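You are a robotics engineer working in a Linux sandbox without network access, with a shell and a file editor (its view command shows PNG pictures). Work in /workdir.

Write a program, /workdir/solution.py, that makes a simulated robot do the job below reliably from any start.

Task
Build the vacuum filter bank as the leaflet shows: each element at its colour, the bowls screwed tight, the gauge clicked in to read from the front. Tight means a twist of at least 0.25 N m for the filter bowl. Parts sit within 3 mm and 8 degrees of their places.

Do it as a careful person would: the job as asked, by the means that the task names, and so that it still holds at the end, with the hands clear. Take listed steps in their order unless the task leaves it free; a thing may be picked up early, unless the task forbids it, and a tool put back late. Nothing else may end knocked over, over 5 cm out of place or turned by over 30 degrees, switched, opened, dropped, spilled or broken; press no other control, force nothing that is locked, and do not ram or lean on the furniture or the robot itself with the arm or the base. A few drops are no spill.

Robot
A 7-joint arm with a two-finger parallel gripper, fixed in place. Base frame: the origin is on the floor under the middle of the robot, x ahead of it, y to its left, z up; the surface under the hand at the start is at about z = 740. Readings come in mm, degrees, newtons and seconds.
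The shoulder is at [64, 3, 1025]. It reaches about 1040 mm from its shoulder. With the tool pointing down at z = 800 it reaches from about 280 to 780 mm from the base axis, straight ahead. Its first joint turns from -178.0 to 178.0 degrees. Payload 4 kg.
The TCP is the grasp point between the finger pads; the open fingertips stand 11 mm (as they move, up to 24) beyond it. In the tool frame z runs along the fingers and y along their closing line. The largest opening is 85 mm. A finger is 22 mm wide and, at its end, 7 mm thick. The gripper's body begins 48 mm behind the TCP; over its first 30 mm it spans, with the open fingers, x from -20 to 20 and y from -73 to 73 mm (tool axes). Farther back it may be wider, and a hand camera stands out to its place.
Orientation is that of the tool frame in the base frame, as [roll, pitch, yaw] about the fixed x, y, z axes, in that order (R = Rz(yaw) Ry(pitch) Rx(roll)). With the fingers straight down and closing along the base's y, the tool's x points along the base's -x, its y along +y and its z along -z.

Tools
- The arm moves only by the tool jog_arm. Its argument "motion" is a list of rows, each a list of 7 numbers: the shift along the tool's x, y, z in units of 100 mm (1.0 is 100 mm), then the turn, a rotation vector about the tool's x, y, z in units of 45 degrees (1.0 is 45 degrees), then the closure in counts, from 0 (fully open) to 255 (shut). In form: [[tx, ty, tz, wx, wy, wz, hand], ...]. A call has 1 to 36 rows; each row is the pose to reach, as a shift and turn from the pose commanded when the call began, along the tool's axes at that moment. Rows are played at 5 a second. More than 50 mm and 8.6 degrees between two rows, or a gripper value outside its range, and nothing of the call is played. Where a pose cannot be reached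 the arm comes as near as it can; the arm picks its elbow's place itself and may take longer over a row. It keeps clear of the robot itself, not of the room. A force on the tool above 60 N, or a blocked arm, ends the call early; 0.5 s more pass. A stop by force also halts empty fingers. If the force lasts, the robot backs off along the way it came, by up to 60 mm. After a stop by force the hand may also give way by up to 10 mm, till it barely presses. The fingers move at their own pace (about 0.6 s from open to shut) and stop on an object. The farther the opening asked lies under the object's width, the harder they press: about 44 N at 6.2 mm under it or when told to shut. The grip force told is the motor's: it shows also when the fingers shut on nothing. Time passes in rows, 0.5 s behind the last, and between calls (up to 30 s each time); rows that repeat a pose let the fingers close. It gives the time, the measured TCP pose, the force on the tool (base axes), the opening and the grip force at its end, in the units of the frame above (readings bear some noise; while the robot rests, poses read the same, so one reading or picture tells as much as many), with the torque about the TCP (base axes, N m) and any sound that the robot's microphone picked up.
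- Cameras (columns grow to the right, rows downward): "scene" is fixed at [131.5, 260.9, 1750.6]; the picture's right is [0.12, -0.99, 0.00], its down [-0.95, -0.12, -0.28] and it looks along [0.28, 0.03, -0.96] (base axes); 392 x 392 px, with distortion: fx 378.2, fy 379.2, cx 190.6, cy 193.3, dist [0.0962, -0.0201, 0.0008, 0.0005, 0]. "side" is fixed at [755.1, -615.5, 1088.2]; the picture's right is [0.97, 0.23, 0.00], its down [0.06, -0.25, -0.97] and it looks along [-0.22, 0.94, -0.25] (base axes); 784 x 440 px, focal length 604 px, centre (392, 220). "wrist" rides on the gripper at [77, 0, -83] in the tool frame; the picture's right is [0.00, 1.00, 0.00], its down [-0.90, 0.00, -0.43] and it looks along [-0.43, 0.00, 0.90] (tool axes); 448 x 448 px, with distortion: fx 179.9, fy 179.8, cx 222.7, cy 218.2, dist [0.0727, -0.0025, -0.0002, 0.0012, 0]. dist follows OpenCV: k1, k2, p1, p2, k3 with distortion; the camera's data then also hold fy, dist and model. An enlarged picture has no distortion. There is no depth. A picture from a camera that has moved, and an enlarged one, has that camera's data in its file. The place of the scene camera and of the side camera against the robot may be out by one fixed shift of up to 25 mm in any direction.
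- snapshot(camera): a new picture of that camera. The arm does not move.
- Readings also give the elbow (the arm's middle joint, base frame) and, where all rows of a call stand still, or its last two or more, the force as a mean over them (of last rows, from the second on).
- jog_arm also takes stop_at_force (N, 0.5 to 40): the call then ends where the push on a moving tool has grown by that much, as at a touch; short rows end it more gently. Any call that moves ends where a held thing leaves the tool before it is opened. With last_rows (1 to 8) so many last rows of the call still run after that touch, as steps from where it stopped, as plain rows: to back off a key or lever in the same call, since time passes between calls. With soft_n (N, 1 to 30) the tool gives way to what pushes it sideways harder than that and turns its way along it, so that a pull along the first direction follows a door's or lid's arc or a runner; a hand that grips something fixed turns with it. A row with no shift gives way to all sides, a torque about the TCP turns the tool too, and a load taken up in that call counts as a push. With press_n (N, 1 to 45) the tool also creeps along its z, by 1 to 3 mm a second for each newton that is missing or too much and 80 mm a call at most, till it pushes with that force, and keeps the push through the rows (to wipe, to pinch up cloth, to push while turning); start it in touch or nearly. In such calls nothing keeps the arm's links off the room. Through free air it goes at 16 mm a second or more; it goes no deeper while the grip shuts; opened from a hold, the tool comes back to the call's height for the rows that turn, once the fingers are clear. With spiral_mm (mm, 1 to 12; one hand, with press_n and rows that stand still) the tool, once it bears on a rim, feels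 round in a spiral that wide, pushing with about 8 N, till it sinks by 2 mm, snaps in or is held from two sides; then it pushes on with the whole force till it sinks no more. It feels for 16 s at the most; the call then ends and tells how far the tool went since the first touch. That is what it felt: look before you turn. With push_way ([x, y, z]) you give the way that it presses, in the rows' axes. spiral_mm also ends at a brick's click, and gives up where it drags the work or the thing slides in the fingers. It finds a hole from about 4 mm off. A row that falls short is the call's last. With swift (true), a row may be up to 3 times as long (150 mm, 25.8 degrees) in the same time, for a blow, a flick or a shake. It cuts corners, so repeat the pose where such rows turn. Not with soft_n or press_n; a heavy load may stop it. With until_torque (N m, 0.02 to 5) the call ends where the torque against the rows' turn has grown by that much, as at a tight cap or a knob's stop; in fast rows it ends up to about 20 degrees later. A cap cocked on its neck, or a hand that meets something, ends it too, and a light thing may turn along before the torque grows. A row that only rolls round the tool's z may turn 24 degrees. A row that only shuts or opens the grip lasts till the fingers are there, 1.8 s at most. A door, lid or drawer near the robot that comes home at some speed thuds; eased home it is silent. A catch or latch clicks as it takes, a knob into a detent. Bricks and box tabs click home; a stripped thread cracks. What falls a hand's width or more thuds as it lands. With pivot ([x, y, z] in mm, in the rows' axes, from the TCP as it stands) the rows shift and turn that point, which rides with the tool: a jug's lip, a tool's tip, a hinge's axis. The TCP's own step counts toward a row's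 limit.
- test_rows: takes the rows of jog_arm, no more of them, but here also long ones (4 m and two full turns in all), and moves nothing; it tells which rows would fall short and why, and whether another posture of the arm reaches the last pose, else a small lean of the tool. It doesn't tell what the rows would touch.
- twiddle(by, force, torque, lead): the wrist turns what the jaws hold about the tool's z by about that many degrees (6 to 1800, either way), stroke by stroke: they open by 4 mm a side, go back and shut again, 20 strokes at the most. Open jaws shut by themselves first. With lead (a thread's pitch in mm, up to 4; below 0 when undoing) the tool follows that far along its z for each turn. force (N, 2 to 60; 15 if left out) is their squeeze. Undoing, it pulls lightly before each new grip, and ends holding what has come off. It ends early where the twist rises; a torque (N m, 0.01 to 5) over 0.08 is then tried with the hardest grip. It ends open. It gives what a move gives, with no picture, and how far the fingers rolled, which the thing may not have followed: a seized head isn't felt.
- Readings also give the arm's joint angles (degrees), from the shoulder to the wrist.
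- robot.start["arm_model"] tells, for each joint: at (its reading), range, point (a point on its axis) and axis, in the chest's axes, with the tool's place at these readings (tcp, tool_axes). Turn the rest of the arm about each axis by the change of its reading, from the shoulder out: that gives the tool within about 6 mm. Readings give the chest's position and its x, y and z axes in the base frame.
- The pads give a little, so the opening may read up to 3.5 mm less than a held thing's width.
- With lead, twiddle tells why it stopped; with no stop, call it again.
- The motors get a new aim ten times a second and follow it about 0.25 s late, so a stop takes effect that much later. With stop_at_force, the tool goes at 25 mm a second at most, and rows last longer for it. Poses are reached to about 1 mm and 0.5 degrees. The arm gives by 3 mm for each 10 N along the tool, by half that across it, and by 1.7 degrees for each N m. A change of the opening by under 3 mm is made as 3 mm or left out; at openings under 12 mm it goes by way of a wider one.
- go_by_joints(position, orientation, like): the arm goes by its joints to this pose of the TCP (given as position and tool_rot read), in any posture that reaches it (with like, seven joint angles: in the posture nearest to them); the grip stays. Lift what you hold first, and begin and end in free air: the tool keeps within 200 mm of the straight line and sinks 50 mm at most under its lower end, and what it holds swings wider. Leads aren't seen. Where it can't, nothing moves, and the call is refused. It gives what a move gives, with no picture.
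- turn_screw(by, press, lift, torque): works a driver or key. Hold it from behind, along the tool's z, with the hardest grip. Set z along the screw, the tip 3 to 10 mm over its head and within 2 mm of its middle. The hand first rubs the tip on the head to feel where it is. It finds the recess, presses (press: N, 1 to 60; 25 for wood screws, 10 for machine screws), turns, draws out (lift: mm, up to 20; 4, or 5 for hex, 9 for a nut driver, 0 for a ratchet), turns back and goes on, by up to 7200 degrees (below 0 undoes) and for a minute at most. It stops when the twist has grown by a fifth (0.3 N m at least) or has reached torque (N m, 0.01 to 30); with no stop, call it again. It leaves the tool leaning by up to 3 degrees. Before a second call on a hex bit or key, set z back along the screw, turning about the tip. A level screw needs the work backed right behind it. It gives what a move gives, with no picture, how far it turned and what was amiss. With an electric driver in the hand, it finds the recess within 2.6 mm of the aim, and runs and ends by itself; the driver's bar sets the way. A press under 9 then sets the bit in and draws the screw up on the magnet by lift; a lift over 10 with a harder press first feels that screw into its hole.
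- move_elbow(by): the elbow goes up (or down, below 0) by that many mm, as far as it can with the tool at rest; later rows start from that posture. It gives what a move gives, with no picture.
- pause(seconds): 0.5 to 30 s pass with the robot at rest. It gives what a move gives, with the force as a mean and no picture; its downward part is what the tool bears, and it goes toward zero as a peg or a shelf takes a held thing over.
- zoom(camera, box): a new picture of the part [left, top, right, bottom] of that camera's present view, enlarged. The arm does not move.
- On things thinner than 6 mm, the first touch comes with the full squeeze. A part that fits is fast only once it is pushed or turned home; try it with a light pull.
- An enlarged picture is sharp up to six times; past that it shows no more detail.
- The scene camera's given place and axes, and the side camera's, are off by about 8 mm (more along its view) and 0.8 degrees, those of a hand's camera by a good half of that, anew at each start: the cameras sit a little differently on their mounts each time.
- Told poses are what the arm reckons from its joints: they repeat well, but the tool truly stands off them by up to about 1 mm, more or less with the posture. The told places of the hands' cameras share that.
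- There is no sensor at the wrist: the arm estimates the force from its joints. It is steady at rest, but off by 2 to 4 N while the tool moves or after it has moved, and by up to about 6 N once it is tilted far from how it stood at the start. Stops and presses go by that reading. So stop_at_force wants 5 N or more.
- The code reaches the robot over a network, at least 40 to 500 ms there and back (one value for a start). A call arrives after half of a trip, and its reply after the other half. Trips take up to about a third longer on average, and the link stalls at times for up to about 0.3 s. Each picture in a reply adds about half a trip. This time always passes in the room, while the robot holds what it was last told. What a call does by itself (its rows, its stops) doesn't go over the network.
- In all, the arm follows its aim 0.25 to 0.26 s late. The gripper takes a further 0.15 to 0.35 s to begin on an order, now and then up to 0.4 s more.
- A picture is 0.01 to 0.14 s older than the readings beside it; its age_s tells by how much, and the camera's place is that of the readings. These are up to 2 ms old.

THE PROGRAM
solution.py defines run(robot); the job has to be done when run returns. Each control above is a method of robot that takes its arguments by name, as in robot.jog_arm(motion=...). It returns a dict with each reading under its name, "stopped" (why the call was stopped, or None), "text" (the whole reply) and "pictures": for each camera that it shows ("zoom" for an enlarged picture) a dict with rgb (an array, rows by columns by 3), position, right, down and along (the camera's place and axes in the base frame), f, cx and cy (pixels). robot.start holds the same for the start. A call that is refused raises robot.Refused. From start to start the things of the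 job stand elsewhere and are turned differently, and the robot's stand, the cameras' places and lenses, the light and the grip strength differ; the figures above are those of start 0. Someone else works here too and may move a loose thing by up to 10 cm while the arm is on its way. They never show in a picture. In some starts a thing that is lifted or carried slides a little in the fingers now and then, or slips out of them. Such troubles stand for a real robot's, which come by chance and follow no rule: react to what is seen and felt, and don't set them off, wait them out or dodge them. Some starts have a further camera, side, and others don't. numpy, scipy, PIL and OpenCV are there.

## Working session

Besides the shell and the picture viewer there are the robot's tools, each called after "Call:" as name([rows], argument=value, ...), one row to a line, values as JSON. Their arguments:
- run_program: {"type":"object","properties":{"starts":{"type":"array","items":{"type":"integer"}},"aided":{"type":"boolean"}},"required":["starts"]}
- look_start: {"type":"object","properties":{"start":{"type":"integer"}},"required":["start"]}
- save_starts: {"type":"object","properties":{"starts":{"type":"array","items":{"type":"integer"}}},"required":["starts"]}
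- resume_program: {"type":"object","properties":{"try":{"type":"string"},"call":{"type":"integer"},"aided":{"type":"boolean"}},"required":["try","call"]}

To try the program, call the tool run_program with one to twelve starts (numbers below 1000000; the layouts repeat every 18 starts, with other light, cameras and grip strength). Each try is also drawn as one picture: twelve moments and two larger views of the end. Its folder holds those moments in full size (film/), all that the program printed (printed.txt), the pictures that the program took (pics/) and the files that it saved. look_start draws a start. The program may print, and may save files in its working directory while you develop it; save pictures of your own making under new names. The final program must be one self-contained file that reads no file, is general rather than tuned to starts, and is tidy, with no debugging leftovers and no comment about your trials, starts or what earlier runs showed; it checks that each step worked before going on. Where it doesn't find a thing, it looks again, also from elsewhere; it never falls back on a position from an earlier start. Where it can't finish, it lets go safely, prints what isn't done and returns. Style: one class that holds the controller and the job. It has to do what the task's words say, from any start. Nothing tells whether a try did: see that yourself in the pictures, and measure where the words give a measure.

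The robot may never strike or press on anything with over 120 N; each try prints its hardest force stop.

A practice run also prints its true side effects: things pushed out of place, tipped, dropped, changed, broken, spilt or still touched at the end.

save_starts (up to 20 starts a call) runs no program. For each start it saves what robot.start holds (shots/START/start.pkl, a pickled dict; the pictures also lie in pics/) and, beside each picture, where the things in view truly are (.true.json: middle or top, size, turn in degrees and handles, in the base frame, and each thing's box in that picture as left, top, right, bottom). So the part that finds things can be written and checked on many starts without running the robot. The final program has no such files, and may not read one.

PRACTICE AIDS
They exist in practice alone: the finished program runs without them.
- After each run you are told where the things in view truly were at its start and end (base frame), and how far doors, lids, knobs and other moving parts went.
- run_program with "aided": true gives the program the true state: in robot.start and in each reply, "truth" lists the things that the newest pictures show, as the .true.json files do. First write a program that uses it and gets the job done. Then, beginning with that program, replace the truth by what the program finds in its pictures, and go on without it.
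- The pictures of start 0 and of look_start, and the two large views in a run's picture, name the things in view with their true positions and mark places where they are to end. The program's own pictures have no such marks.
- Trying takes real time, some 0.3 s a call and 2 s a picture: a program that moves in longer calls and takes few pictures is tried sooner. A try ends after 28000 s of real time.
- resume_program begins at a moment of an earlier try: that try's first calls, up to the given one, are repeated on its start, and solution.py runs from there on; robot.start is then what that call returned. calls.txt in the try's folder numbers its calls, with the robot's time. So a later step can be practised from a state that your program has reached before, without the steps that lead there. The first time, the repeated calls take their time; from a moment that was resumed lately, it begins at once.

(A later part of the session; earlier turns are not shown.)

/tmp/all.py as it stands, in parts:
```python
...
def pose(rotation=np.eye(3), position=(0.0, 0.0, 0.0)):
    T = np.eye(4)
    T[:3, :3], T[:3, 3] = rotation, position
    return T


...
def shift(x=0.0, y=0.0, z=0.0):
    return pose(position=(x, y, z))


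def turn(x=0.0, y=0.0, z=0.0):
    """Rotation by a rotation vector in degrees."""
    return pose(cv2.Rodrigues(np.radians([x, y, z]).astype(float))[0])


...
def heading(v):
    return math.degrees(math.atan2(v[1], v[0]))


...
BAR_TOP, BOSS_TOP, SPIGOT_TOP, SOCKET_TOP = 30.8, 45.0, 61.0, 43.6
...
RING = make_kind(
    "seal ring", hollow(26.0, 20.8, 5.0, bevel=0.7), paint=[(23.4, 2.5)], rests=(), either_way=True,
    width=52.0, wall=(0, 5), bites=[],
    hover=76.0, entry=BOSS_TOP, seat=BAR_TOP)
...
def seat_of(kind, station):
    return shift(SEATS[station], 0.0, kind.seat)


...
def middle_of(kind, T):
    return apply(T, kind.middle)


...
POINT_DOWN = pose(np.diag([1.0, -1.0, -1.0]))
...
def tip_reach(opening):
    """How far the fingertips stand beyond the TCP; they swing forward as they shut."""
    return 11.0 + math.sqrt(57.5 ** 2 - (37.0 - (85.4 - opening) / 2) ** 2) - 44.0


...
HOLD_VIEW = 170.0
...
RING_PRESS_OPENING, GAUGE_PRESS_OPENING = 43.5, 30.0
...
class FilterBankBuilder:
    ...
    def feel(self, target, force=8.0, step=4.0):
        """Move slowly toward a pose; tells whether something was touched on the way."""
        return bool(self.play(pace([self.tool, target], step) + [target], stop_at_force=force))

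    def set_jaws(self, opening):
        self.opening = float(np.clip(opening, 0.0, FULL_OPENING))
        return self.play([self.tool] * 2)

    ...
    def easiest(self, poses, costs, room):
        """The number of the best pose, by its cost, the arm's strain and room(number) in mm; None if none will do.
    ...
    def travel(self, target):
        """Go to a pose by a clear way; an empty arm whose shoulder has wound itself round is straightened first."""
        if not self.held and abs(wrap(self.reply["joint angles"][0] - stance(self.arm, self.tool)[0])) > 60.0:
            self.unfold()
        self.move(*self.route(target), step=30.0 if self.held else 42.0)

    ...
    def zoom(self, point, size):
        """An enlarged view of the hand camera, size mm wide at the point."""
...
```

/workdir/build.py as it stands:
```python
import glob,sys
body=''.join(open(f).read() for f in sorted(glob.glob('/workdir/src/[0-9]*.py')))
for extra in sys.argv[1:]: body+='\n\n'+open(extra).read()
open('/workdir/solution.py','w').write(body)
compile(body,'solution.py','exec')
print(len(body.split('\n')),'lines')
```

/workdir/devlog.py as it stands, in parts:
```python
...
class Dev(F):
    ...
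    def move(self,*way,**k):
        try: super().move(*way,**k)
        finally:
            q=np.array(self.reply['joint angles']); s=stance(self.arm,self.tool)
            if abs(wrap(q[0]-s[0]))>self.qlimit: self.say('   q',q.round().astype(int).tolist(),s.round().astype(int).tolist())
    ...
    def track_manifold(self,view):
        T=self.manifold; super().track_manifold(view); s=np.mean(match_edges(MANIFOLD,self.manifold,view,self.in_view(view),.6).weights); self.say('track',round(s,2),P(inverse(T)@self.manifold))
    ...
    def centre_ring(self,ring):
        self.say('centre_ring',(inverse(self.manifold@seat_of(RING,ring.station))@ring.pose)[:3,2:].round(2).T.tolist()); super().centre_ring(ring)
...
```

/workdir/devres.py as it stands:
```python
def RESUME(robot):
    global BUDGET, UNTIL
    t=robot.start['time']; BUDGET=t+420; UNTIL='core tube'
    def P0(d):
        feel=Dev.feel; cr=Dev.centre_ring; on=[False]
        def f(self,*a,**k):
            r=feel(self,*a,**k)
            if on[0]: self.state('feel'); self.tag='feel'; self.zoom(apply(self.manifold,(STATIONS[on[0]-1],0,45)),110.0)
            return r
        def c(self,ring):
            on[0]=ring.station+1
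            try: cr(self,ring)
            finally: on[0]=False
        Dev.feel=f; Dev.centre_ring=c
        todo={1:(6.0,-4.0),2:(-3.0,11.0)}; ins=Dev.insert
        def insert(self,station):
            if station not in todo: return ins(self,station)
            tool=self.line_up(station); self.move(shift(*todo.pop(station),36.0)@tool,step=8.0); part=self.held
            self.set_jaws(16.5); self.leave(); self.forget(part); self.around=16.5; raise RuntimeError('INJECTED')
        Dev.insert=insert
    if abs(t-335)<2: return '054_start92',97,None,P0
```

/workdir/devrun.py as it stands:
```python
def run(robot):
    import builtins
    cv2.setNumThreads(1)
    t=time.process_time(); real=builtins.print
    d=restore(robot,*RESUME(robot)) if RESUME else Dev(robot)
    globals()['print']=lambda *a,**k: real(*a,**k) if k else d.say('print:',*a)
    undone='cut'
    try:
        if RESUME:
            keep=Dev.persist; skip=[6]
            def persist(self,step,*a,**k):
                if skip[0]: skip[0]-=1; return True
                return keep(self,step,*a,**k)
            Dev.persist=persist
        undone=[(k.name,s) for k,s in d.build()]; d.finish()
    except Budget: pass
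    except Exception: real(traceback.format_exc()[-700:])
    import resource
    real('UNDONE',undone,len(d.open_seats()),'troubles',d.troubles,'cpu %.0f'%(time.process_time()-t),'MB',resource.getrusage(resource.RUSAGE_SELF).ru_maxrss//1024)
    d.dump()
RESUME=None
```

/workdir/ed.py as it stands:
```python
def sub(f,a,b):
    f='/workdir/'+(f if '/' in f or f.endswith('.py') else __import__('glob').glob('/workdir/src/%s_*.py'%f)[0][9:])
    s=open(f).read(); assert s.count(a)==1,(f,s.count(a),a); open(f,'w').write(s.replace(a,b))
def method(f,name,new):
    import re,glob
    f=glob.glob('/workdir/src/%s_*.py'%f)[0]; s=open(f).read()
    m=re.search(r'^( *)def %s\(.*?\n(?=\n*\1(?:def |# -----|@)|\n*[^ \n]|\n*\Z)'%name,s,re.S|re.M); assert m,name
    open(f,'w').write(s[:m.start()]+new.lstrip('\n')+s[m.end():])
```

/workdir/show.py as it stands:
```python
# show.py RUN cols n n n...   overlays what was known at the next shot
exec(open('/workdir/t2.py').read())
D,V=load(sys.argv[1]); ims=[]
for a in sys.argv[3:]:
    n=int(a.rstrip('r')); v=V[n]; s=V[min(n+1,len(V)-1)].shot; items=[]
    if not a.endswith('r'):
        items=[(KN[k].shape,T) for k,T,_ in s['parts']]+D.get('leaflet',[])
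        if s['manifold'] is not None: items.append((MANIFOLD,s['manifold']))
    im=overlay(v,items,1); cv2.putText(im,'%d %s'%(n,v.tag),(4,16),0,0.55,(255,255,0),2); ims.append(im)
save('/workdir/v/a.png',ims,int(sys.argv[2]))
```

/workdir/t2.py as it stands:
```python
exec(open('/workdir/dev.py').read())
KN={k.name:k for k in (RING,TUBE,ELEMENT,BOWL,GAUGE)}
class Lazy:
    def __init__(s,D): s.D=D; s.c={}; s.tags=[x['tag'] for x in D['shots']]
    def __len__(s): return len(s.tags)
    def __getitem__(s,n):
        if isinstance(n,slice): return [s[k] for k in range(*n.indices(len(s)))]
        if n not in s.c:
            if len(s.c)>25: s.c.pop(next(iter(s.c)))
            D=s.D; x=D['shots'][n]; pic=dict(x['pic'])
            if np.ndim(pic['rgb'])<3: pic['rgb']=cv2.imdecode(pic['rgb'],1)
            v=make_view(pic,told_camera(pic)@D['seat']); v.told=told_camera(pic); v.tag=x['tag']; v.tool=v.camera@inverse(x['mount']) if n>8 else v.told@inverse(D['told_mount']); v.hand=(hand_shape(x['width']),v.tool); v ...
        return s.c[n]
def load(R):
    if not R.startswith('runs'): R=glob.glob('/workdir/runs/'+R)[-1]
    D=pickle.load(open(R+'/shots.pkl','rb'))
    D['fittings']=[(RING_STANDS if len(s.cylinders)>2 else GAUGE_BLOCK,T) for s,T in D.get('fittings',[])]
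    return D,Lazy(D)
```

```bash
cd /workdir && grep -v "track" runs/056_start92/log.txt | cut -c1-150
```

```text
[ 335 c97 #-1] == install seal ring 0
[ 335 c97 #-1] centre_ring [[-0.43, -0.04, 0.9], [-9.14, -1.7, 11.61]]
[ 342 c100 #0] feel p [305.0, 396.0, 793.7] rot [170.0, 0.0, 46.9] F [-1.4, 0.0, 1.4] T [-0.11, -0.45, 0.13] w 74.9 0.0 q [70, 41, 8, 99, 6, 43, -21]
[ 345 c102 #1] feel p [314.7, 385.7, 795.7] rot [170.1, 0.0, 46.8] F [-0.1, 1.5, 0.7] T [-0.26, -0.14, 0.07] w 75.2 0.2 q [68, 41, 8, 100, 6, 42, -20]
[ 352 c106 #2] feel p [300.7, 399.5, 808.9] rot [169.9, 0.0, 47.0] F [-0.3, 0.8, -0.4] T [-0.07, -0.31, 0.16] w 42.9 0.1 q [70, 40, 8, 98, 6, 45, -22]
[ 353 c108 #3] feel p [302.1, 397.0, 809.1] rot [169.9, 0.0, 47.0] F [-0.2, 1.6, -0.5] T [-0.24, -0.23, 0.12] w 43.3 0.0 q [70, 40, 8, 99, 7, 45, -22]
[ 355 c110 #4] feel p [302.7, 397.2, 808.5] rot [170.0, 0.0, 47.0] F [-3.1, 1.6, 5.3] T [-0.21, -0.17, 0.12] w 43.7 1.1 q [70, 40, 8, 99, 7, 45, -21]
[ 363 c115 #5]    ! [310.8, 390.6, 798.4] F [-0.6, 0.2, 3.8] w 42.9 stopped in row 14: TOUCH
[ 365 c117 #6] measure seal ring 0 False 0.3 [-0.0, -0.0, 0.3] [0.3, -0.6, -0.0]
[ 373 c120 #6]    ! [309.5, 390.7, 810.5] F [-1.0, 0.0, 1.4] w 43.7 stopped in row 10: TOUCH
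[ 375 c122 #7] measure seal ring 0 False 0.47 [0.1, -0.1, 2.8] [-0.6, -0.3, -0.0]
[ 379 c124 #8] measure seal ring 0 False 0.15 [0.0, -0.0, -0.4] [-0.0, 0.0, 0.0]
[ 382 c126 #9] measure seal ring 0 False 0.2 [-0.0, -0.1, -0.7] [-0.3, -1.2, -0.0]
[ 386 c128 #10] measure seal ring 0 False 0.19 [0.0, -0.1, -1.7] [0.8, -0.6, -0.0]
[ 386 c128 #10] verify seal ring False
[ 386 c128 #10] forget seal ring
[ 386 c128 #10] !! TROUBLE in install : the seal ring is not home 
[ 386 c128 #10] print: trouble: the seal ring is not home
[ 388 c129 #10] == install seal ring 0
[ 394 c133 #12] examine seal ring [310. 390. 774.] -> ([303.5, 395.7, 784.3], 'tilt', 25.4, 0.85, 0, True, False)
[ 394 c133 #12] survey begins {} [310.1626011 390.0769695 740.       ]
[ 394 c133 #12] survey: boards [(True, array([160., 541.])), (False, array([603., 112.]))] lacking [0, 0, 0, 0, 0]
[ 394 c133 #12] == install seal ring 0
[ 394 c133 #12] centre_ring [[-0.43, -0.05, 0.9], [-7.53, -1.59, 10.89]]
[ 402 c136 #13] feel p [306.9, 393.3, 794.5] rot [170.2, -0.1, 47.3] F [0.3, 0.8, 1.3] T [-0.2, -0.27, 0.01] w 74.9 0.2 q [68, 41, 6, 100, 8, 42, -22]
[ 405 c138 #14] feel p [316.0, 385.0, 794.8] rot [170.4, -0.1, 47.3] F [-1.1, 0.8, 2.3] T [-0.23, -0.1, 0.15] w 75.2 0.9 q [66, 41, 6, 100, 8, 42, -21
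[ 412 c142 #15] feel p [301.4, 398.0, 809.0] rot [169.8, -0.2, 46.9] F [-0.1, -0.3, 0.3] T [0.15, -0.15, 0.09] w 43.3 0.1 q [69, 40, 6, 98, 8, 45, -24
[ 413 c144 #16] feel p [304.0, 396.1, 809.4] rot [170.3, -0.1, 47.3] F [-0.8, 0.2, -1.1] T [-0.01, -0.34, 0.03] w 43.3 0.1 q [68, 40, 6, 99, 8, 45, -2
[ 415 c146 #17]    ! [304.2, 396.3, 808.5] F [-0.9, -0.3, 0.4] w 43.3 stopped in row 3: TOUCH
[ 415 c146 #17] feel p [304.2, 396.3, 808.5] rot [170.2, 0.4, 46.8] F [-0.9, -0.3, 0.4] T [-0.1, -0.34, 0.05] w 43.3 0.3 q [68, 40, 6, 98, 8, 46, -22]
[ 426 c154 #19] measure seal ring 0 False 0.22 [0.1, -0.1, 0.4] [0.2, 0.3, 0.0]
[ 435 c157 #19]    ! [310.5, 390.0, 809.8] F [-0.9, -1.3, 2.0] w 43.7 stopped in row 9: TOUCH
[ 436 c159 #20] measure seal ring 0 False 0.3 [0.0, 0.2, 1.0] [-0.8, 0.2, -0.0]
[ 440 c161 #21] measure seal ring 0 False 0.14 [0.2, 0.1, -2.5] [-0.1, 0.2, 0.0]
[ 443 c163 #22] measure seal ring 0 False 0.16 [-0.0, 0.0, -1.7] [0.0, -0.7, -0.0]
[ 447 c165 #23] measure seal ring 0 False 0.35 [0.0, 0.1, 2.7] [0.6, 0.3, 0.0]
[ 447 c165 #23] verify seal ring False
[ 447 c165 #23] forget seal ring
[ 447 c165 #23] !! TROUBLE in install : the seal ring is not home 
[ 447 c165 #23] print: trouble: the seal ring is not home
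[ 449 c166 #23] == install seal ring 1
[ 449 c166 #23] survey begins {} [310.13691014 389.86863579 740.        ]
[ 458 c172 #26] examine seal ring [303. 395. 760.] -> ([303.3, 394.7, 784.4], 'tilt', 25.3, 0.84, 0, True, False)
[ 458 c172 #26] survey: boards [(True, array([160., 541.])), (False, array([603., 112.]))] lacking [0, 0, 0, 0, 0]
[ 458 c172 #26] grip seal ring at [115. 496. 758.] stance [81, 517, 778, 26, 19, 36] lean 0.0 w 9.0 True 0.5s
[ 464 c174 #27] confirm 0.91 [0.1, 0.2, -0.0]
[ 473 c178 #28] ref moved 0.72 [0.11, -0.18, -0.07] w 9.1 23.5
[ 482 c181 #29] hold 0.84 foot moved [-0.06, 0.1, 0.44] y -18.47 swing [-0.6, -0.1, -0.1] w 9.1 24.0
[ 485 c183 #30] hold 0.85 foot moved [-0.02, 0.05, 0.26] y -18.44 swing [-0.4, -0.1, -0.0] w 9.1 23.6
[ 489 c185 #30] forget seal ring
[ 489 c185 #30] !! TROUBLE in install : INJECTED 
[ 489 c185 #30] print: trouble: INJECTED
[ 493 c188 #30] == install seal ring 1
[ 505 c193 #32] examine seal ring [359. 329. 773.] -> ([359.5, 329.0, 783.3], 'tilt', 23.5, 0.86, 1, True, False)
[ 505 c193 #32] survey begins {} [365.52973326 325.28726957 740.        ]
[ 505 c193 #32] survey: boards [(True, array([160., 541.])), (False, array([603., 112.]))] lacking [0, 0, 0, 0, 0]
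[ 505 c193 #32] == install seal ring 1
[ 505 c193 #32] centre_ring [[0.39, 0.09, 0.92], [-0.08, 0.24, 10.53]]
[ 514 c196 #33] feel p [355.6, 331.3, 793.5] rot [-169.9, 0.2, 54.3] F [0.2, -0.3, 0.2] T [0.16, -0.08, 0.15] w 75.6 0.2 q [33, 40, -13, 104, -2, 39, 
[ 516 c198 #34] feel p [352.3, 333.9, 793.4] rot [-169.9, 0.1, 54.3] F [0.7, -0.5, -0.5] T [0.22, -0.02, 0.24] w 75.6 0.0 q [33, 40, -13, 104, -2, 39,
[ 522 c202 #35] feel p [367.9, 323.1, 808.6] rot [-170.2, 0.0, 54.1] F [0.0, -0.1, 0.5] T [0.0, -0.04, 0.11] w 43.7 0.1 q [31, 39, -13, 103, -2, 41, 1
[ 523 c204 #36] feel p [365.5, 323.5, 807.6] rot [-169.7, 0.0, 54.1] F [0.7, -0.6, 1.0] T [0.09, -0.06, 0.08] w 43.7 0.0 q [31, 39, -13, 103, -2, 41, 
[ 525 c206 #37] feel p [365.1, 325.4, 804.7] rot [-170.2, 0.0, 54.1] F [0.3, -2.7, 0.9] T [0.2, -0.15, 0.12] w 43.7 0.1 q [32, 39, -13, 103, -2, 41, 1
[ 536 c214 #39] measure seal ring 1 True 0.69 [0.4, 0.0, -0.1] [-0.1, 0.1, 0.0]
[ 536 c214 #39] == install seal ring 2
[ 536 c214 #39] grip seal ring at [175. 436. 758.] stance [72, 473, 778, 23, 23, 45] lean 0.0 w 9.0 True 0.5s
[ 541 c216 #40] confirm 0.89 [-0.4, 0.3, -0.0]
[ 550 c220 #41] ref moved 0.64 [-0.18, -1.35, 0.14] w 9.1 23.7
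[ 558 c223 #42] hold 0.71 foot moved [0.15, 0.02, 0.03] y -18.8 swing [0.6, -0.7, 1.0] w 9.1 23.7
[ 560 c225 #43] hold 0.77 foot moved [0.14, 0.05, -0.12] y -18.75 swing [0.2, 1.9, 2.2] w 9.1 23.7
[ 564 c227 #43] forget seal ring
[ 564 c227 #43] !! TROUBLE in install : INJECTED 
[ 564 c227 #43] print: trouble: INJECTED
[ 569 c230 #43] == install seal ring 2
[ 579 c235 #45] examine seal ring [406. 270. 773.] -> ([402.3, 283.1, 785.6], 'tilt', 24.9, 0.78, 2, True, False)
[ 579 c235 #45] survey begins {} [402.6250701  280.57191746 740.        ]
[ 579 c235 #45] survey: boards [(True, array([160., 541.])), (False, array([603., 112.]))] lacking [0, 0, 0, 0, 0]
[ 579 c235 #45] == install seal ring 2
[ 579 c235 #45] centre_ring [[-0.39, 0.17, 0.91], [-11.52, 5.33, 12.8]]
[ 587 c238 #46] feel p [402.6, 278.7, 794.2] rot [170.1, -0.2, 14.2] F [0.4, -0.6, 0.2] T [-0.01, -0.22, 0.14] w 75.6 0.1 q [54, 40, 13, 102, 0, 43, -
[ 590 c240 #47] feel p [407.8, 262.7, 794.9] rot [170.1, 0.2, 14.3] F [-2.2, 2.8, 2.4] T [-0.13, -0.2, 0.09] w 76.4 2.1 q [52, 40, 13, 103, 1, 42, -28
[ 597 c244 #48] feel p [402.7, 280.9, 808.6] rot [169.8, 0.2, 14.2] F [-0.7, 0.2, 0.8] T [0.03, -0.35, 0.02] w 43.7 0.1 q [54, 39, 13, 101, 1, 46, -30
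[ 598 c246 #49] feel p [403.7, 278.9, 808.4] rot [170.2, -0.2, 14.1] F [-2.1, 1.4, 2.1] T [-0.07, -0.4, -0.04] w 43.7 0.3 q [54, 39, 13, 101, 1, 45, -
[ 600 c248 #50] feel p [403.8, 278.1, 807.5] rot [169.8, 0.0, 14.3] F [-1.4, 1.7, 7.4] T [-0.03, -0.27, -0.01] w 44.1 1.0 q [54, 39, 13, 101, 1, 45, -
[ 608 c253 #51]    ! [407.0, 270.6, 808.4] F [-1.9, 0.2, 0.8] w 43.7 stopped in row 10: TOUCH
[ 609 c255 #52] measure seal ring 2 False 0.53 [-0.2, 0.1, 0.2] [0.0, -1.1, -0.0]
[ 622 c261 #53] measure seal ring 2 True 0.72 [0.2, -0.1, 0.3] [-0.2, 0.5, 0.0]
[ 622 c261 #53] == install seal ring 0
[ 622 c261 #53] centre_ring [[-0.41, -0.12, 0.9], [-7.03, -2.06, 10.9]]
[ 629 c264 #54] feel p [306.3, 392.5, 794.1] rot [170.0, 0.0, 55.2] F [-0.4, 0.1, 2.5] T [-0.06, -0.18, 0.09] w 75.6 0.1 q [64, 40, -1, 101, 16, 41, -
[ 632 c266 #55] feel p [315.4, 386.1, 793.8] rot [170.1, 0.0, 55.2] F [-3.0, 0.5, 1.1] T [-0.13, -0.46, 0.13] w 76.0 0.5 q [62, 40, -1, 101, 16, 41, -
[ 638 c270 #56] feel p [299.7, 397.2, 807.6] rot [170.2, 0.0, 55.2] F [0.0, -0.8, 1.4] T [0.2, -0.08, 0.19] w 43.7 0.1 q [64, 39, -1, 100, 15, 43, -22
[ 640 c272 #57] feel p [301.9, 395.6, 809.0] rot [169.7, 0.0, 55.2] F [-0.7, 0.1, 0.6] T [0.03, -0.14, 0.04] w 43.7 0.0 q [64, 39, -1, 100, 16, 44, -2
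[ 642 c274 #58]    ! [302.7, 395.4, 807.8] F [-0.4, 0.1, 0.8] w 43.7 stopped in row 3: TOUCH
[ 642 c274 #58] feel p [302.7, 395.4, 807.8] rot [170.2, -0.1, 55.2] F [-0.4, 0.1, 0.8] T [-0.06, -0.06, -0.04] w 43.7 0.0 q [64, 39, -1, 100, 15, 43,
[ 653 c282 #60] measure seal ring 0 False 0.13 [0.0, 0.0, -1.1] [0.1, 0.1, 0.0]
[ 662 c285 #60]    ! [310.5, 391.6, 809.1] F [-0.3, 0.1, 1.3] w 42.9 stopped in row 11: TOUCH
[ 663 c287 #61] measure seal ring 0 False 0.31 [0.0, -0.1, 0.1] [0.4, -1.0, -0.0]
[ 668 c289 #62] measure seal ring 0 False 0.06 [0.0, 0.0, 0.3] [-0.0, 0.0, 0.0]
[ 671 c291 #63] measure seal ring 0 False 0.21 [-0.0, 0.0, 0.3] [0.3, -0.5, -0.0]
[ 675 c293 #64] measure seal ring 0 False 0.23 [-0.1, 0.0, -2.3] [0.2, -0.6, -0.0]
[ 675 c293 #64] verify seal ring False
[ 675 c293 #64] forget seal ring
[ 675 c293 #64] !! TROUBLE in install : the seal ring is not home 
[ 675 c293 #64] print: trouble: the seal ring is not home
[ 676 c294 #64] == install seal ring 0
[ 683 c298 #66] examine seal ring [310. 390. 774.] -> ([305.5, 390.8, 785.0], 'tilt', 25.4, 0.79, 0, True, False)
[ 683 c298 #66] survey begins {} [310.02965703 389.97747533 740.        ]
[ 683 c298 #66] survey: boards [(True, array([160., 541.])), (False, array([603., 112.]))] lacking [0, 0, 0, 0, 0]
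[ 683 c298 #66] == install seal ring 0
[ 683 c298 #66] centre_ring [[-0.33, -0.28, 0.9], [-2.69, -2.36, 11.68]]
[ 691 c301 #67] feel p [309.1, 389.8, 794.4] rot [170.1, 0.1, 79.0] F [0.2, -0.9, 1.2] T [-0.04, -0.09, 0.12] w 75.6 0.0 q [59, 39, -7, 105, 25, 36, -
[ 693 c303 #68] feel p [317.6, 388.8, 794.7] rot [169.9, -0.3, 78.9] F [-1.9, 0.1, -1.3] T [-0.23, -0.51, -0.01] w 75.6 0.1 q [58, 39, -7, 105, 25, 36
[ 700 c307 #69] feel p [298.9, 392.3, 808.7] rot [170.0, 0.1, 79.0] F [-0.8, -0.5, -0.1] T [0.03, -0.49, 0.19] w 43.7 0.1 q [60, 37, -8, 105, 24, 38, 
[ 701 c309 #70] feel p [301.1, 392.1, 808.8] rot [170.0, 0.1, 79.0] F [-1.3, -0.1, 0.0] T [-0.07, -0.56, 0.1] w 43.7 0.1 q [59, 37, -8, 105, 24, 38, -
[ 703 c311 #71] feel p [302.2, 391.2, 807.0] rot [169.7, -0.5, 79.0] F [-2.8, 0.1, 5.7] T [-0.18, -0.56, 0.02] w 44.1 1.1 q [60, 37, -8, 106, 25, 37, 
[ 713 c316 #72]    ! [309.9, 390.5, 797.0] F [0.7, -0.2, 2.4] w 42.6 stopped in row 15: TOUCH
[ 714 c318 #73] measure seal ring 0 False 0.13 [-0.0, 0.0, -1.4] [0.0, -0.1, -0.0]
[ 723 c321 #73]    ! [309.9, 390.0, 808.9] F [0.6, -1.4, 3.2] w 44.8 stopped in row 11: TOUCH
[ 724 c322 #73]    ! [309.0, 389.8, 847.2] F [-0.8, -0.3, -0.2] w 42.9 stopped in row 3: the held thing left the tool; the commanded pose is now the m
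[ 725 c324 #74] measure seal ring 0 False 0.21 [-0.0, -0.0, -0.7] [0.3, -0.8, -0.0]
[ 730 c326 #75] measure seal ring 0 False 0.06 [-0.0, -0.0, -0.2] [0.0, -0.0, 0.0]
[ 732 c328 #76] measure seal ring 0 False 0.17 [-0.0, -0.1, 0.2] [0.5, -0.6, -0.0]
[ 736 c330 #77] measure seal ring 0 False 0.25 [-0.1, 0.0, -2.2] [0.3, -0.5, -0.0]
[ 736 c330 #77] verify seal ring False
[ 736 c330 #77] forget seal ring
[ 736 c330 #77] !! TROUBLE in install : the seal ring is not home 
[ 736 c330 #77] print: trouble: the seal ring is not home
[ 738 c331 #77] == install seal ring 0
[ 744 c335 #79] examine seal ring [310. 390. 774.] -> ([305.1, 390.4, 784.8], 'tilt', 25.3, 0.78, 0, True, False)
[ 744 c335 #79] survey begins {} [309.51922106 389.68545583 740.        ]
[ 744 c335 #79] survey: boards [(True, array([160., 541.])), (False, array([603., 112.]))] lacking [0, 0, 0, 0, 0]
[ 744 c335 #79] == install seal ring 0
[ 744 c335 #79] centre_ring [[-0.32, -0.28, 0.9], [-2.52, -2.3, 11.46]]
[ 753 c338 #80] feel p [309.4, 389.3, 793.9] rot [170.0, 0.3, 79.9] F [-1.2, -0.9, 0.6] T [0.22, -0.19, 0.05] w 74.9 0.1 q [59, 39, -7, 106, 25, 36, -
```

```bash
cd /workdir && python3 show.py 056_start92 4 1r 2r 3r 4r 5r 6r 14r 15r 16r 17r 18r 19r
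```

```text
(no output)
```

View /workdir/v/a.png

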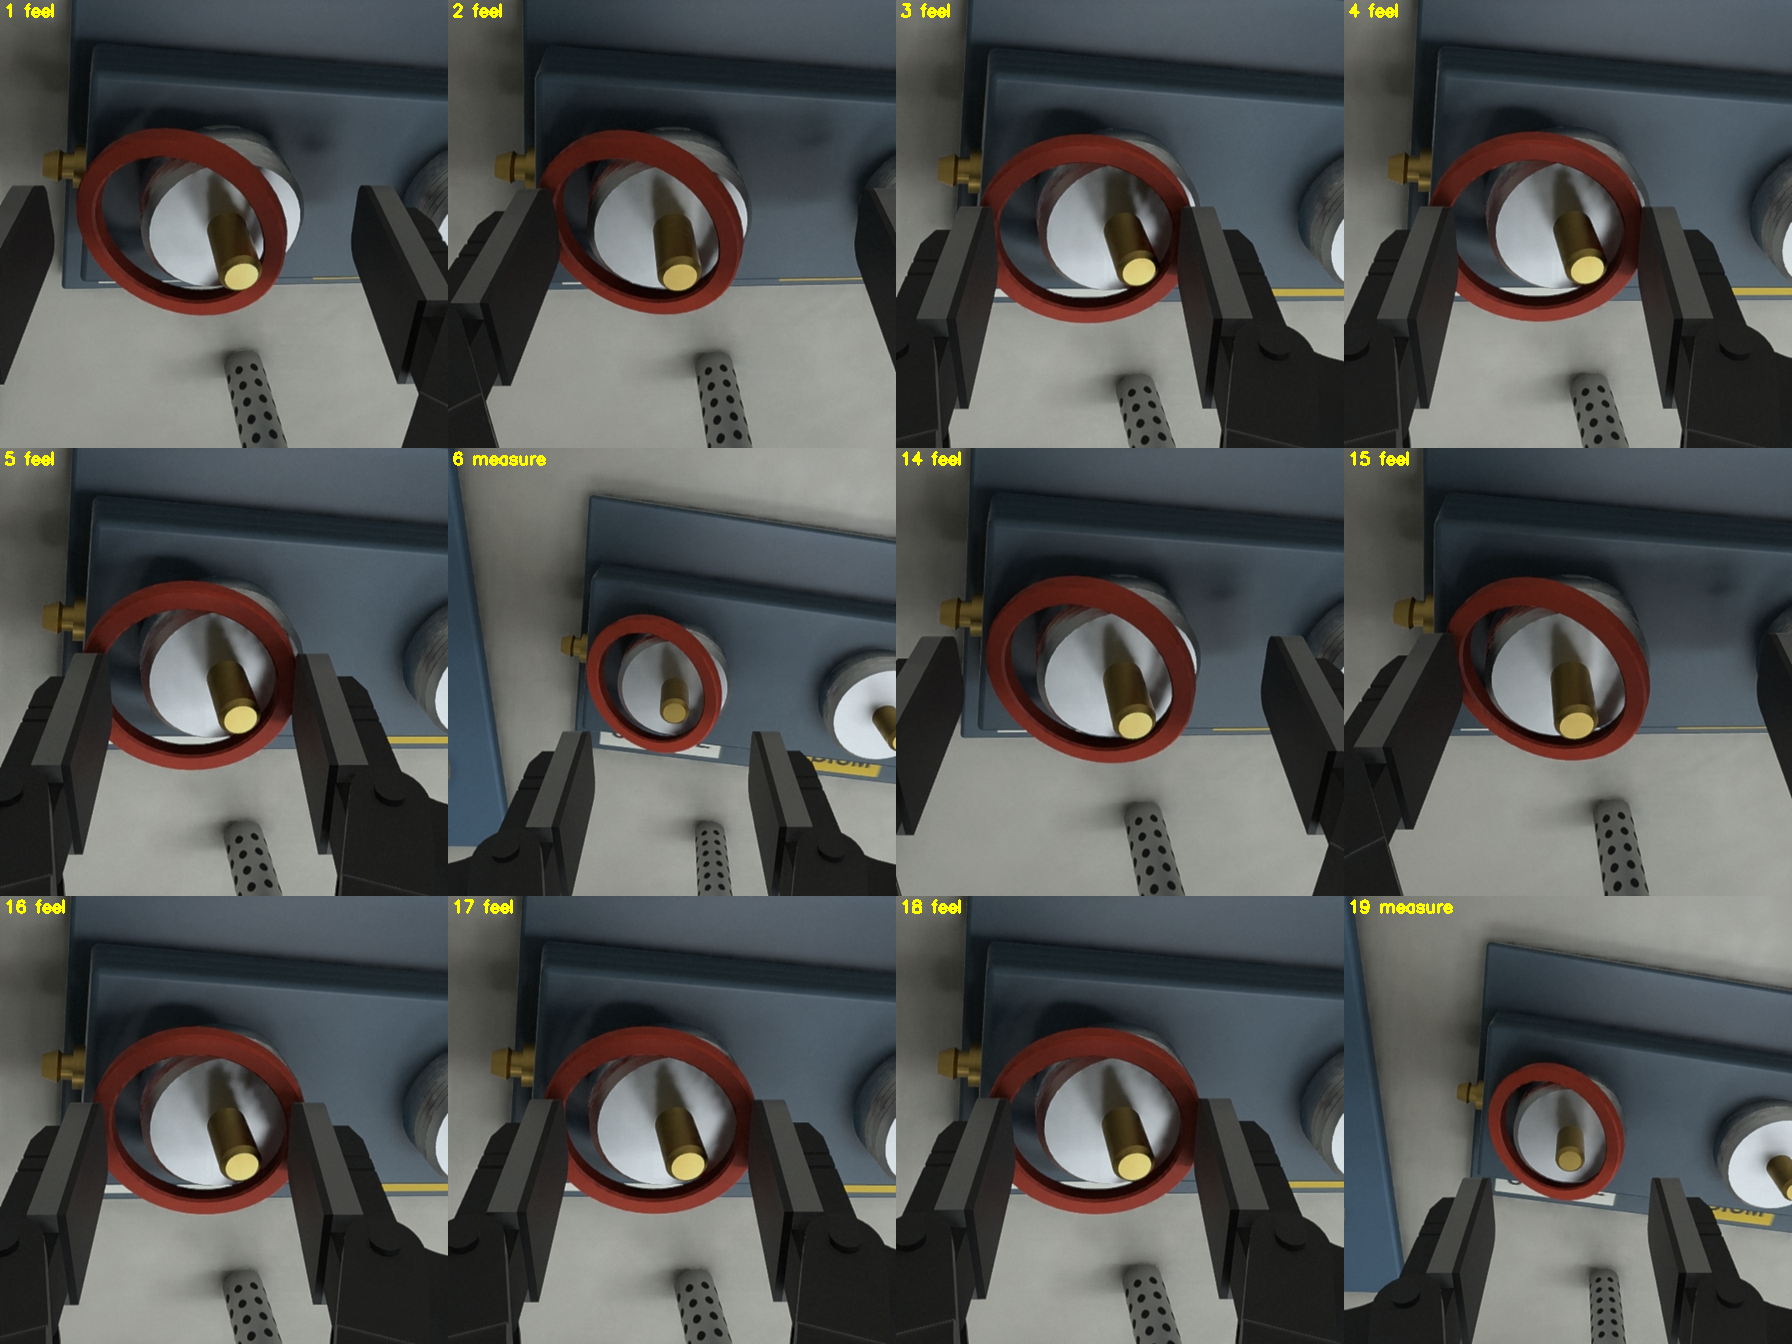

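```bash
cd /workdir && cat > /tmp/e1.py <<'EOF'
exec(open('/workdir/ed.py').read())
method('85','centre_ring','''    def centre_ring(self, ring):
        """Bring a ring that lies askew on its boss to the middle.

        One finger levels it by bearing on its high side; the other, which the hand's tilt puts lower, shoves it in.
        """
        home = self.manifold @ seat_of(RING, ring.station)
        aside = middle_of(RING, ring.pose) - home[:3, 3]
        frame = shift(*home[:3, 3]) @ turn(z=heading(aside + 20.0 * ring.pose[:3, 2]))  # x points to the low side
        beyond = float(np.clip(aside @ frame[:3, 0], 0.0, 10.0)) + 30.0
        turns = [turn(z=spin) @ POINT_DOWN for spin in (-90, 90)]
        k = self.easiest([frame @ shift(z=25.0) @ T for T in turns], [0.0, 0.0], lambda k: 10.0)
        if k is None:
            raise RuntimeError("no room over the seal ring")

        def lower_tip_at(x, z):
            fingers = turn(y=10.0) @ shift(-self.opening / 2, 0.0, tip_reach(self.opening)) @ turns[k]
            return frame @ shift(x, 0.0, z) @ fingers

        ring.pose, self.opening = home, RING_PRESS_OPENING + 6.0
        self.travel(lower_tip_at(beyond, 50.0))
        self.track_manifold(self.zoom(home[:3, 3], HOLD_VIEW))
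        self.feel(lower_tip_at(beyond, 10.5), step=2.5)
        self.set_jaws(RING_PRESS_OPENING)
        for x, z in ((26.5, 11.0), (24.5, 7.5)):
            self.feel(lower_tip_at(x, z), step=2.0)
        self.move(lower_tip_at(28.0, 50.0), step=12.0)
''')
EOF
python3 /tmp/e1.py && sed -i 's/BUDGET=t+420/BUDGET=t+330/; s/todo={1:(6.0,-4.0),2:(-3.0,11.0)}/todo={1:(10.0,6.0),2:(-9.0,-9.0)}/' devres.py && python3 build.py devlog.py devrun.py devres.py
```

```text
2331 lines
```

Call:
resume_program(try="054_start92", call=97)

```text
start 92: the program ran to its end; ended at 644 s after 163 calls; force stops 0; side effects: none; picture: runs/057_start92/film.png
truly, at the start (base frame, mm): filter manifold middle [373.0, 312.0, 770.0], turned -51.0 degrees; seal ring middle [54.0, 556.0, 760.0], turned 135.0 degrees; core tube middle [37.0, 503.0, 773.0], turned 36.0 degrees; white filter element middle [257.0, 548.0, 769.0], turned 78.0 degrees; seal ring middle [115.0, 496.0, 760.0], turned 135.0 degrees; core tube middle [146.0, 561.0, 773.0], turned -121.0 degrees; yellow filter element middle [134.0, 678.0, 769.0], turned 144.0 degrees; seal ring middle [175.0, 436.0, 760.0], turned 135.0 degrees; core tube middle [248.0, 298.0, 765.0], turned 51.0 degrees; green filter element middle [218.0, 600.0, 769.0], turned 135.0 degrees; filter bowl middle [590.0, 211.0, 782.0], turned 132.0 degrees; filter bowl middle [641.0, 140.0, 773.0], turned -85.0 degrees; filter bowl middle [703.0, 84.0, 782.0], turned 132.0 degrees; vacuum gauge middle [582.0, 103.0, 762.0], turned -4.0 degrees; leaflet middle [652.0, 525.0, 873.0], turned -60.0 degrees; parts board middle [161.0, 543.0, 750.0], turned -45.0 degrees
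truly, at the end (base frame, mm): filter manifold middle [373.0, 312.0, 770.0], turned -51.0 degrees; seal ring middle [310.0, 390.0, 772.0], turned 44.0 degrees; core tube middle [37.0, 503.0, 773.0], turned 36.0 degrees; white filter element middle [257.0, 548.0, 769.0], turned 78.0 degrees; seal ring middle [358.0, 331.0, 772.0], turned -82.0 degrees; core tube middle [145.0, 561.0, 773.0], turned -121.0 degrees; yellow filter element middle [133.0, 678.0, 769.0], turned 144.0 degrees; seal ring middle [407.0, 270.0, 772.0], turned -159.0 degrees; core tube middle [248.0, 298.0, 765.0], turned 51.0 degrees; green filter element middle [218.0, 600.0, 769.0], turned 135.0 degrees; filter bowl middle [590.0, 211.0, 782.0], turned 132.0 degrees; filter bowl middle [641.0, 140.0, 773.0], turned -85.0 degrees; filter bowl middle [703.0, 84.0, 782.0], turned 132.0 degrees; vacuum gauge middle [582.0, 103.0, 762.0], turned -4.0 degrees; parts board middle [161.0, 543.0, 750.0], turned -45.0 degrees; leaflet middle [652.0, 525.0, 873.0], turned -60.0 degrees
UNDONE cut 10 troubles 5 cpu 27 MB 136
```

```bash
cd /workdir && grep -E "centre|feel|measure.*True|TROUBLE|!|install" runs/057_start92/log.txt | cut -c1-120
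```

```text
[ 335 c97 #-1] == install seal ring 0
[ 335 c97 #-1] centre_ring [[-0.43, -0.04, 0.9], [-9.14, -1.7, 11.61]]
[ 343 c100 #0] feel p [295.7, 404.5, 807.5] rot [170.2, -0.1, 46.9] F [-0.2, 0.7, 1.4] T [-0.25, -0.23, 0.23] w 50.2 0.0
[ 347 c103 #1] feel p [301.2, 399.2, 808.5] rot [170.4, 0.2, 47.2] F [-2.2, 4.1, 3.1] T [-0.2, -0.34, 0.26] w 44.1 0.4 q
[ 349 c105 #2]    ! [303.0, 397.5, 808.7] F [-2.2, 2.1, 4.0] w 43.3 stopped in row 6: TOUCH
[ 349 c105 #2] feel p [303.0, 397.5, 808.7] rot [170.1, -0.2, 47.0] F [-2.2, 2.1, 4.0] T [-0.17, -0.21, 0.24] w 43.3 0.0
[ 369 c116 #4]    ! [309.3, 390.7, 810.1] F [-1.2, -1.6, 2.2] w 43.7 stopped in row 10: TOUCH
[ 382 c124 #8] !! TROUBLE in install : the seal ring is not home 
[ 383 c125 #8] == install seal ring 0
[ 390 c129 #10] == install seal ring 0
[ 390 c129 #10] centre_ring [[-0.43, -0.1, 0.9], [-7.44, -2.27, 11.05]]
[ 398 c132 #11] feel p [295.6, 401.5, 806.9] rot [169.9, 0.1, 53.4] F [-0.1, 0.4, 0.8] T [-0.13, -0.13, -0.01] w 49.0 0.
[ 403 c135 #12] feel p [302.1, 395.3, 808.1] rot [169.9, 0.0, 53.9] F [-0.7, 2.3, 0.4] T [-0.45, -0.32, 0.03] w 43.3 0.2
[ 405 c137 #13] feel p [303.9, 394.6, 806.6] rot [169.9, 0.0, 53.3] F [-2.9, 1.4, 6.0] T [-0.45, -0.33, 0.1] w 43.7 0.6 
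[ 413 c142 #14]    ! [309.7, 390.5, 807.9] F [0.2, -1.1, 0.3] w 43.3 stopped in row 10: TOUCH
[ 426 c150 #16] measure seal ring 0 True 0.75 [0.2, 0.1, 0.1] [-0.2, 0.1, 0.0]
[ 426 c150 #16] == install seal ring 1
[ 456 c163 #20] !! TROUBLE in install : INJECTED 
[ 460 c166 #20] == install seal ring 1
[ 472 c171 #22] == install seal ring 1
[ 472 c171 #22] centre_ring [[-0.01, 0.46, 0.89], [-1.79, 10.92, 11.61]]
[ 483 c174 #23] feel p [372.6, 342.7, 806.6] rot [-169.9, 0.1, 134.1] F [-0.4, 0.4, 1.2] T [0.0, -0.33, 0.14] w 50.2 0.8
[ 486 c176 #24]    ! [369.4, 339.5, 809.7] F [0.5, 0.1, 0.1] w 43.3 stopped in row 2: the held thing left the tool; the 
[ 488 c177 #24] feel p [365.3, 336.2, 807.0] rot [-170.0, 0.2, 134.1] F [1.6, 1.2, 0.5] T [-0.16, 0.09, 0.08] w 43.3 0.0
[ 490 c179 #25] feel p [364.2, 334.0, 803.8] rot [-170.0, -0.3, 134.1] F [0.0, 0.2, 1.1] T [0.04, -0.08, 0.13] w 43.3 0.
[ 509 c189 #27]    ! [357.7, 330.4, 810.3] F [-0.7, -1.1, 1.5] w 43.7 stopped in row 10: TOUCH
[ 520 c197 #31] !! TROUBLE in install : the seal ring is not home 
[ 521 c198 #31] == install seal ring 2
[ 576 c221 #40] !! TROUBLE in install : INJECTED 
[ 580 c224 #40] == install seal ring 2
[ 590 c228 #42] == install seal ring 2
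[ 590 c228 #42] centre_ring [[-0.21, -0.37, 0.9], [-3.73, -6.16, 12.46]]
[ 600 c231 #43] feel p [388.8, 267.8, 806.4] rot [169.7, -0.2, 99.1] F [0.2, -0.5, 0.4] T [-0.01, -0.13, 0.08] w 49.0 0.
[ 603 c234 #44] feel p [396.0, 268.4, 806.9] rot [170.1, 0.2, 99.1] F [-1.5, -0.9, -1.3] T [0.11, -0.45, -0.13] w 43.3 0
[ 606 c236 #45] feel p [398.7, 269.3, 803.4] rot [170.1, 0.2, 99.1] F [-0.9, -0.3, -0.1] T [0.16, -0.2, -0.07] w 43.3 0.
[ 617 c244 #47] measure seal ring 2 True 0.71 [0.2, 0.0, 0.2] [-0.1, 0.4, 0.0]
[ 617 c244 #47] == install seal ring 1
[ 617 c244 #47] centre_ring [[0.0, 0.41, 0.91], [-0.94, 12.6, 11.05]]
[ 625 c247 #48] feel p [373.0, 343.6, 806.1] rot [-170.0, -0.1, 131.0] F [0.2, -0.5, 1.1] T [-0.11, -0.01, 0.14] w 49.0 
[ 630 c250 #49] feel p [364.9, 338.1, 806.5] rot [-170.2, -0.1, 131.0] F [1.2, 0.6, 2.9] T [-0.13, -0.04, 0.08] w 43.3 0
[ 632 c252 #50] feel p [362.5, 335.1, 803.3] rot [-169.9, 0.0, 131.0] F [-1.0, 0.2, 0.2] T [-0.01, -0.19, 0.09] w 43.3 0
[ 643 c260 #52] measure seal ring 1 True 0.54 [-0.1, 0.1, -1.3] [0.1, -0.8, -0.0]
```

```bash
cd /workdir && python3 show.py 057_start92 4 0r 1r 2r 3r 23r 24r 25r 26r 11r 12r 13r 14r
```

```text
(no output)
```

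View /workdir/v/a.png

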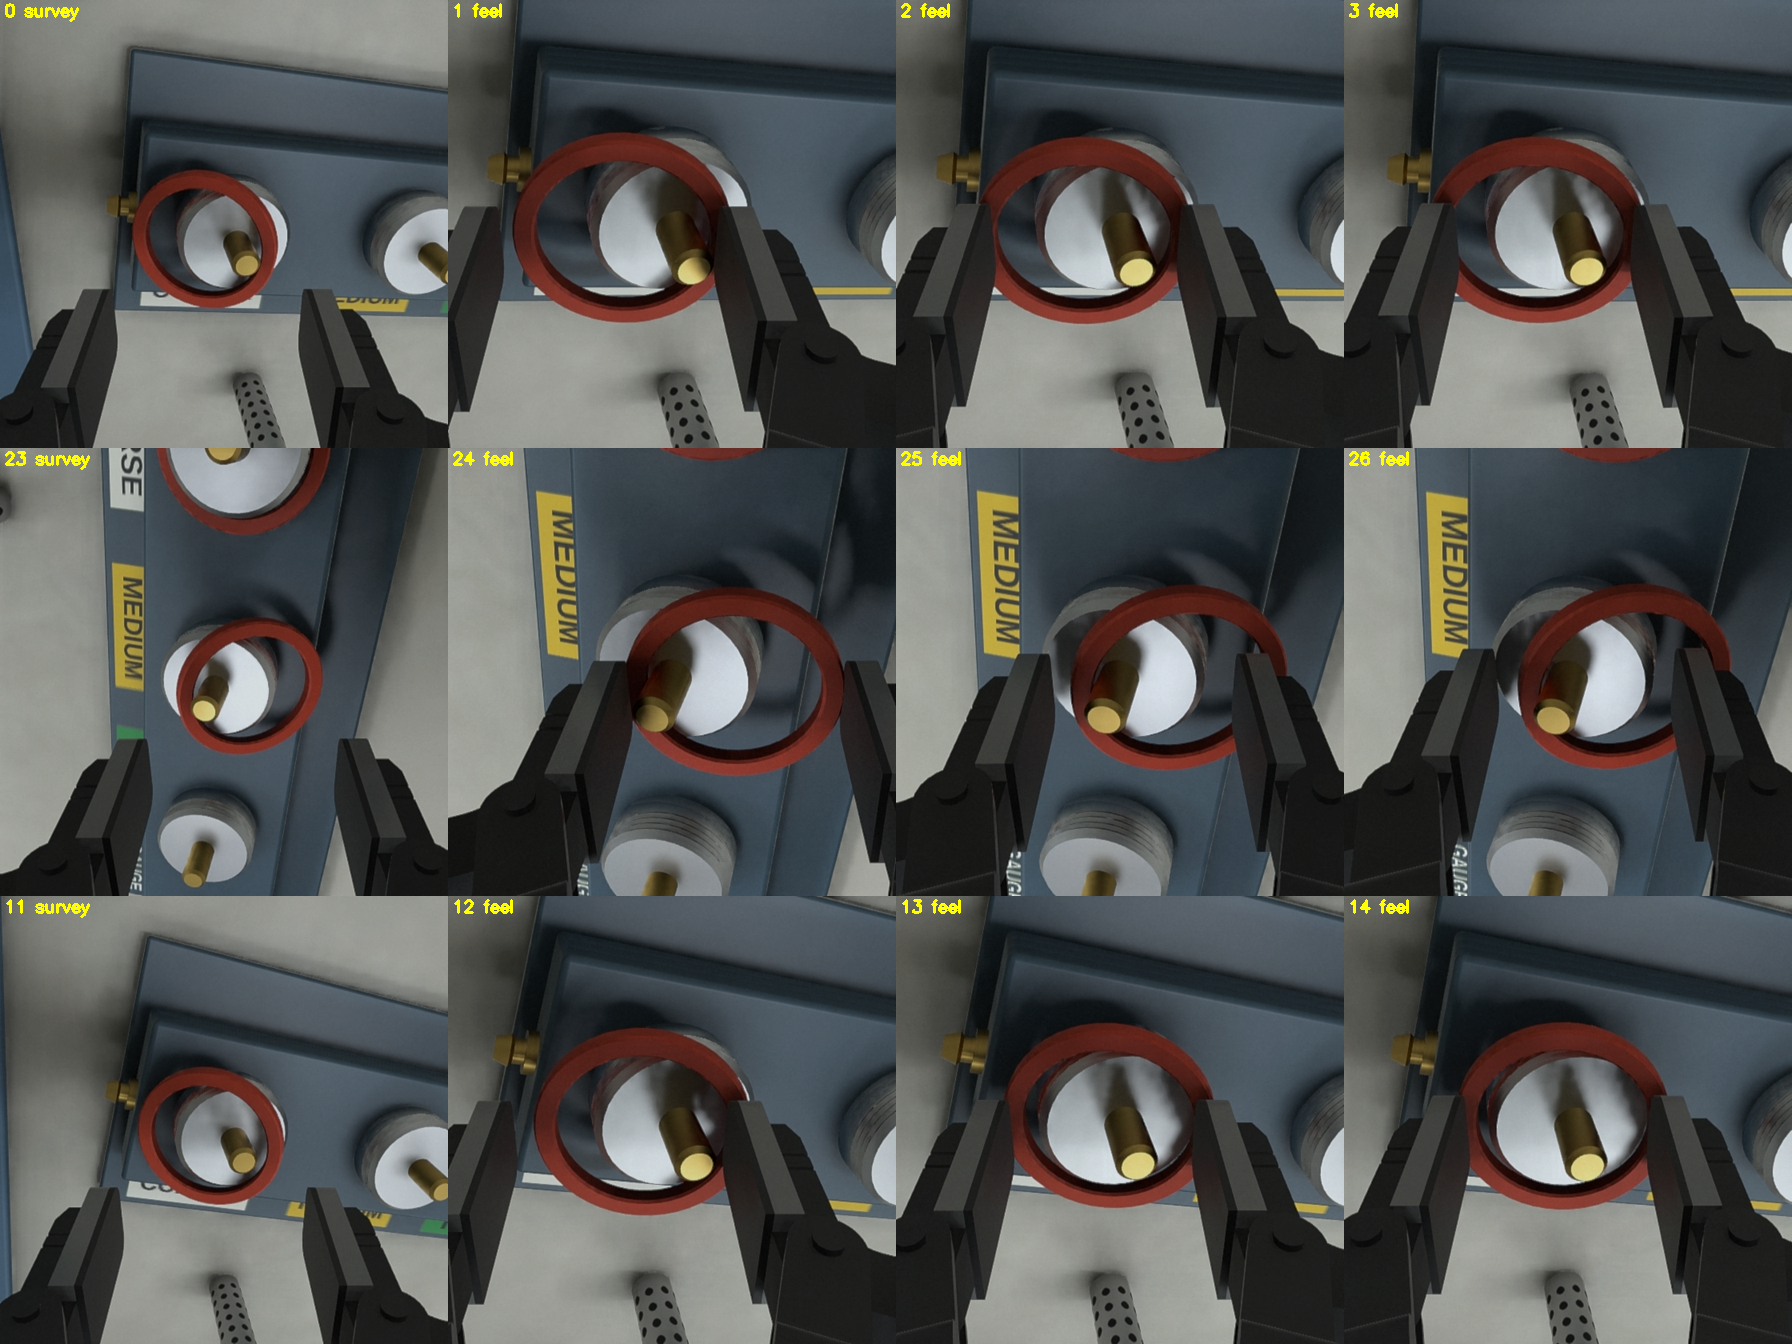

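```bash
cd /workdir && cat > /tmp/e1.py <<'EOF'
exec(open('/workdir/ed.py').read())
method('85','centre_ring','''    def centre_ring(self, ring):
        """Bring a ring that lies askew on its boss to the middle.

        One finger levels it by bearing on its high side; the other, which the hand's tilt puts lower, shoves it in.
        """
        home = self.manifold @ seat_of(RING, ring.station)
        aside = middle_of(RING, ring.pose) - home[:3, 3]
        frame = shift(*home[:3, 3]) @ turn(z=heading(aside + 20.0 * ring.pose[:3, 2]))  # x points to the low side
        high_side = float(np.clip(aside @ frame[:3, 0], 0.0, 10.0)) - 18.5
        level = BOSS_TOP - BAR_TOP + RING.height
        turns = [turn(z=spin) @ POINT_DOWN for spin in (-90, 90)]
        k = self.easiest([frame @ shift(z=25.0) @ T for T in turns], [0.0, 0.0], lambda k: 10.0)
        if k is None:
            raise RuntimeError("no room over the seal ring")

        def upper_tip_at(x, z):
            fingers = turn(y=16.0) @ shift(self.opening / 2, 0.0, tip_reach(self.opening)) @ turns[k]
            return frame @ shift(x, 0.0, z) @ fingers

        ring.pose, self.opening = home, RING_PRESS_OPENING + 6.0
        self.travel(upper_tip_at(high_side, level + 40.0))
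        self.track_manifold(self.zoom(home[:3, 3], HOLD_VIEW))
        self.feel(upper_tip_at(high_side, level), step=2.5)
        self.set_jaws(RING_PRESS_OPENING - 1.0)
        for x, z in ((-17.5, level), (-19.0, level - 3.5)):
            self.feel(upper_tip_at(x, z), step=2.0)
        self.move(upper_tip_at(-15.0, level + 40.0), step=12.0)
''')
EOF
python3 /tmp/e1.py && sed -i 's/todo={1:(10.0,6.0),2:(-9.0,-9.0)}/todo={1:(10.0,6.0),2:(8.0,-7.0)}/' devres.py && python3 build.py devlog.py devrun.py devres.py
```

```text
2332 lines
```

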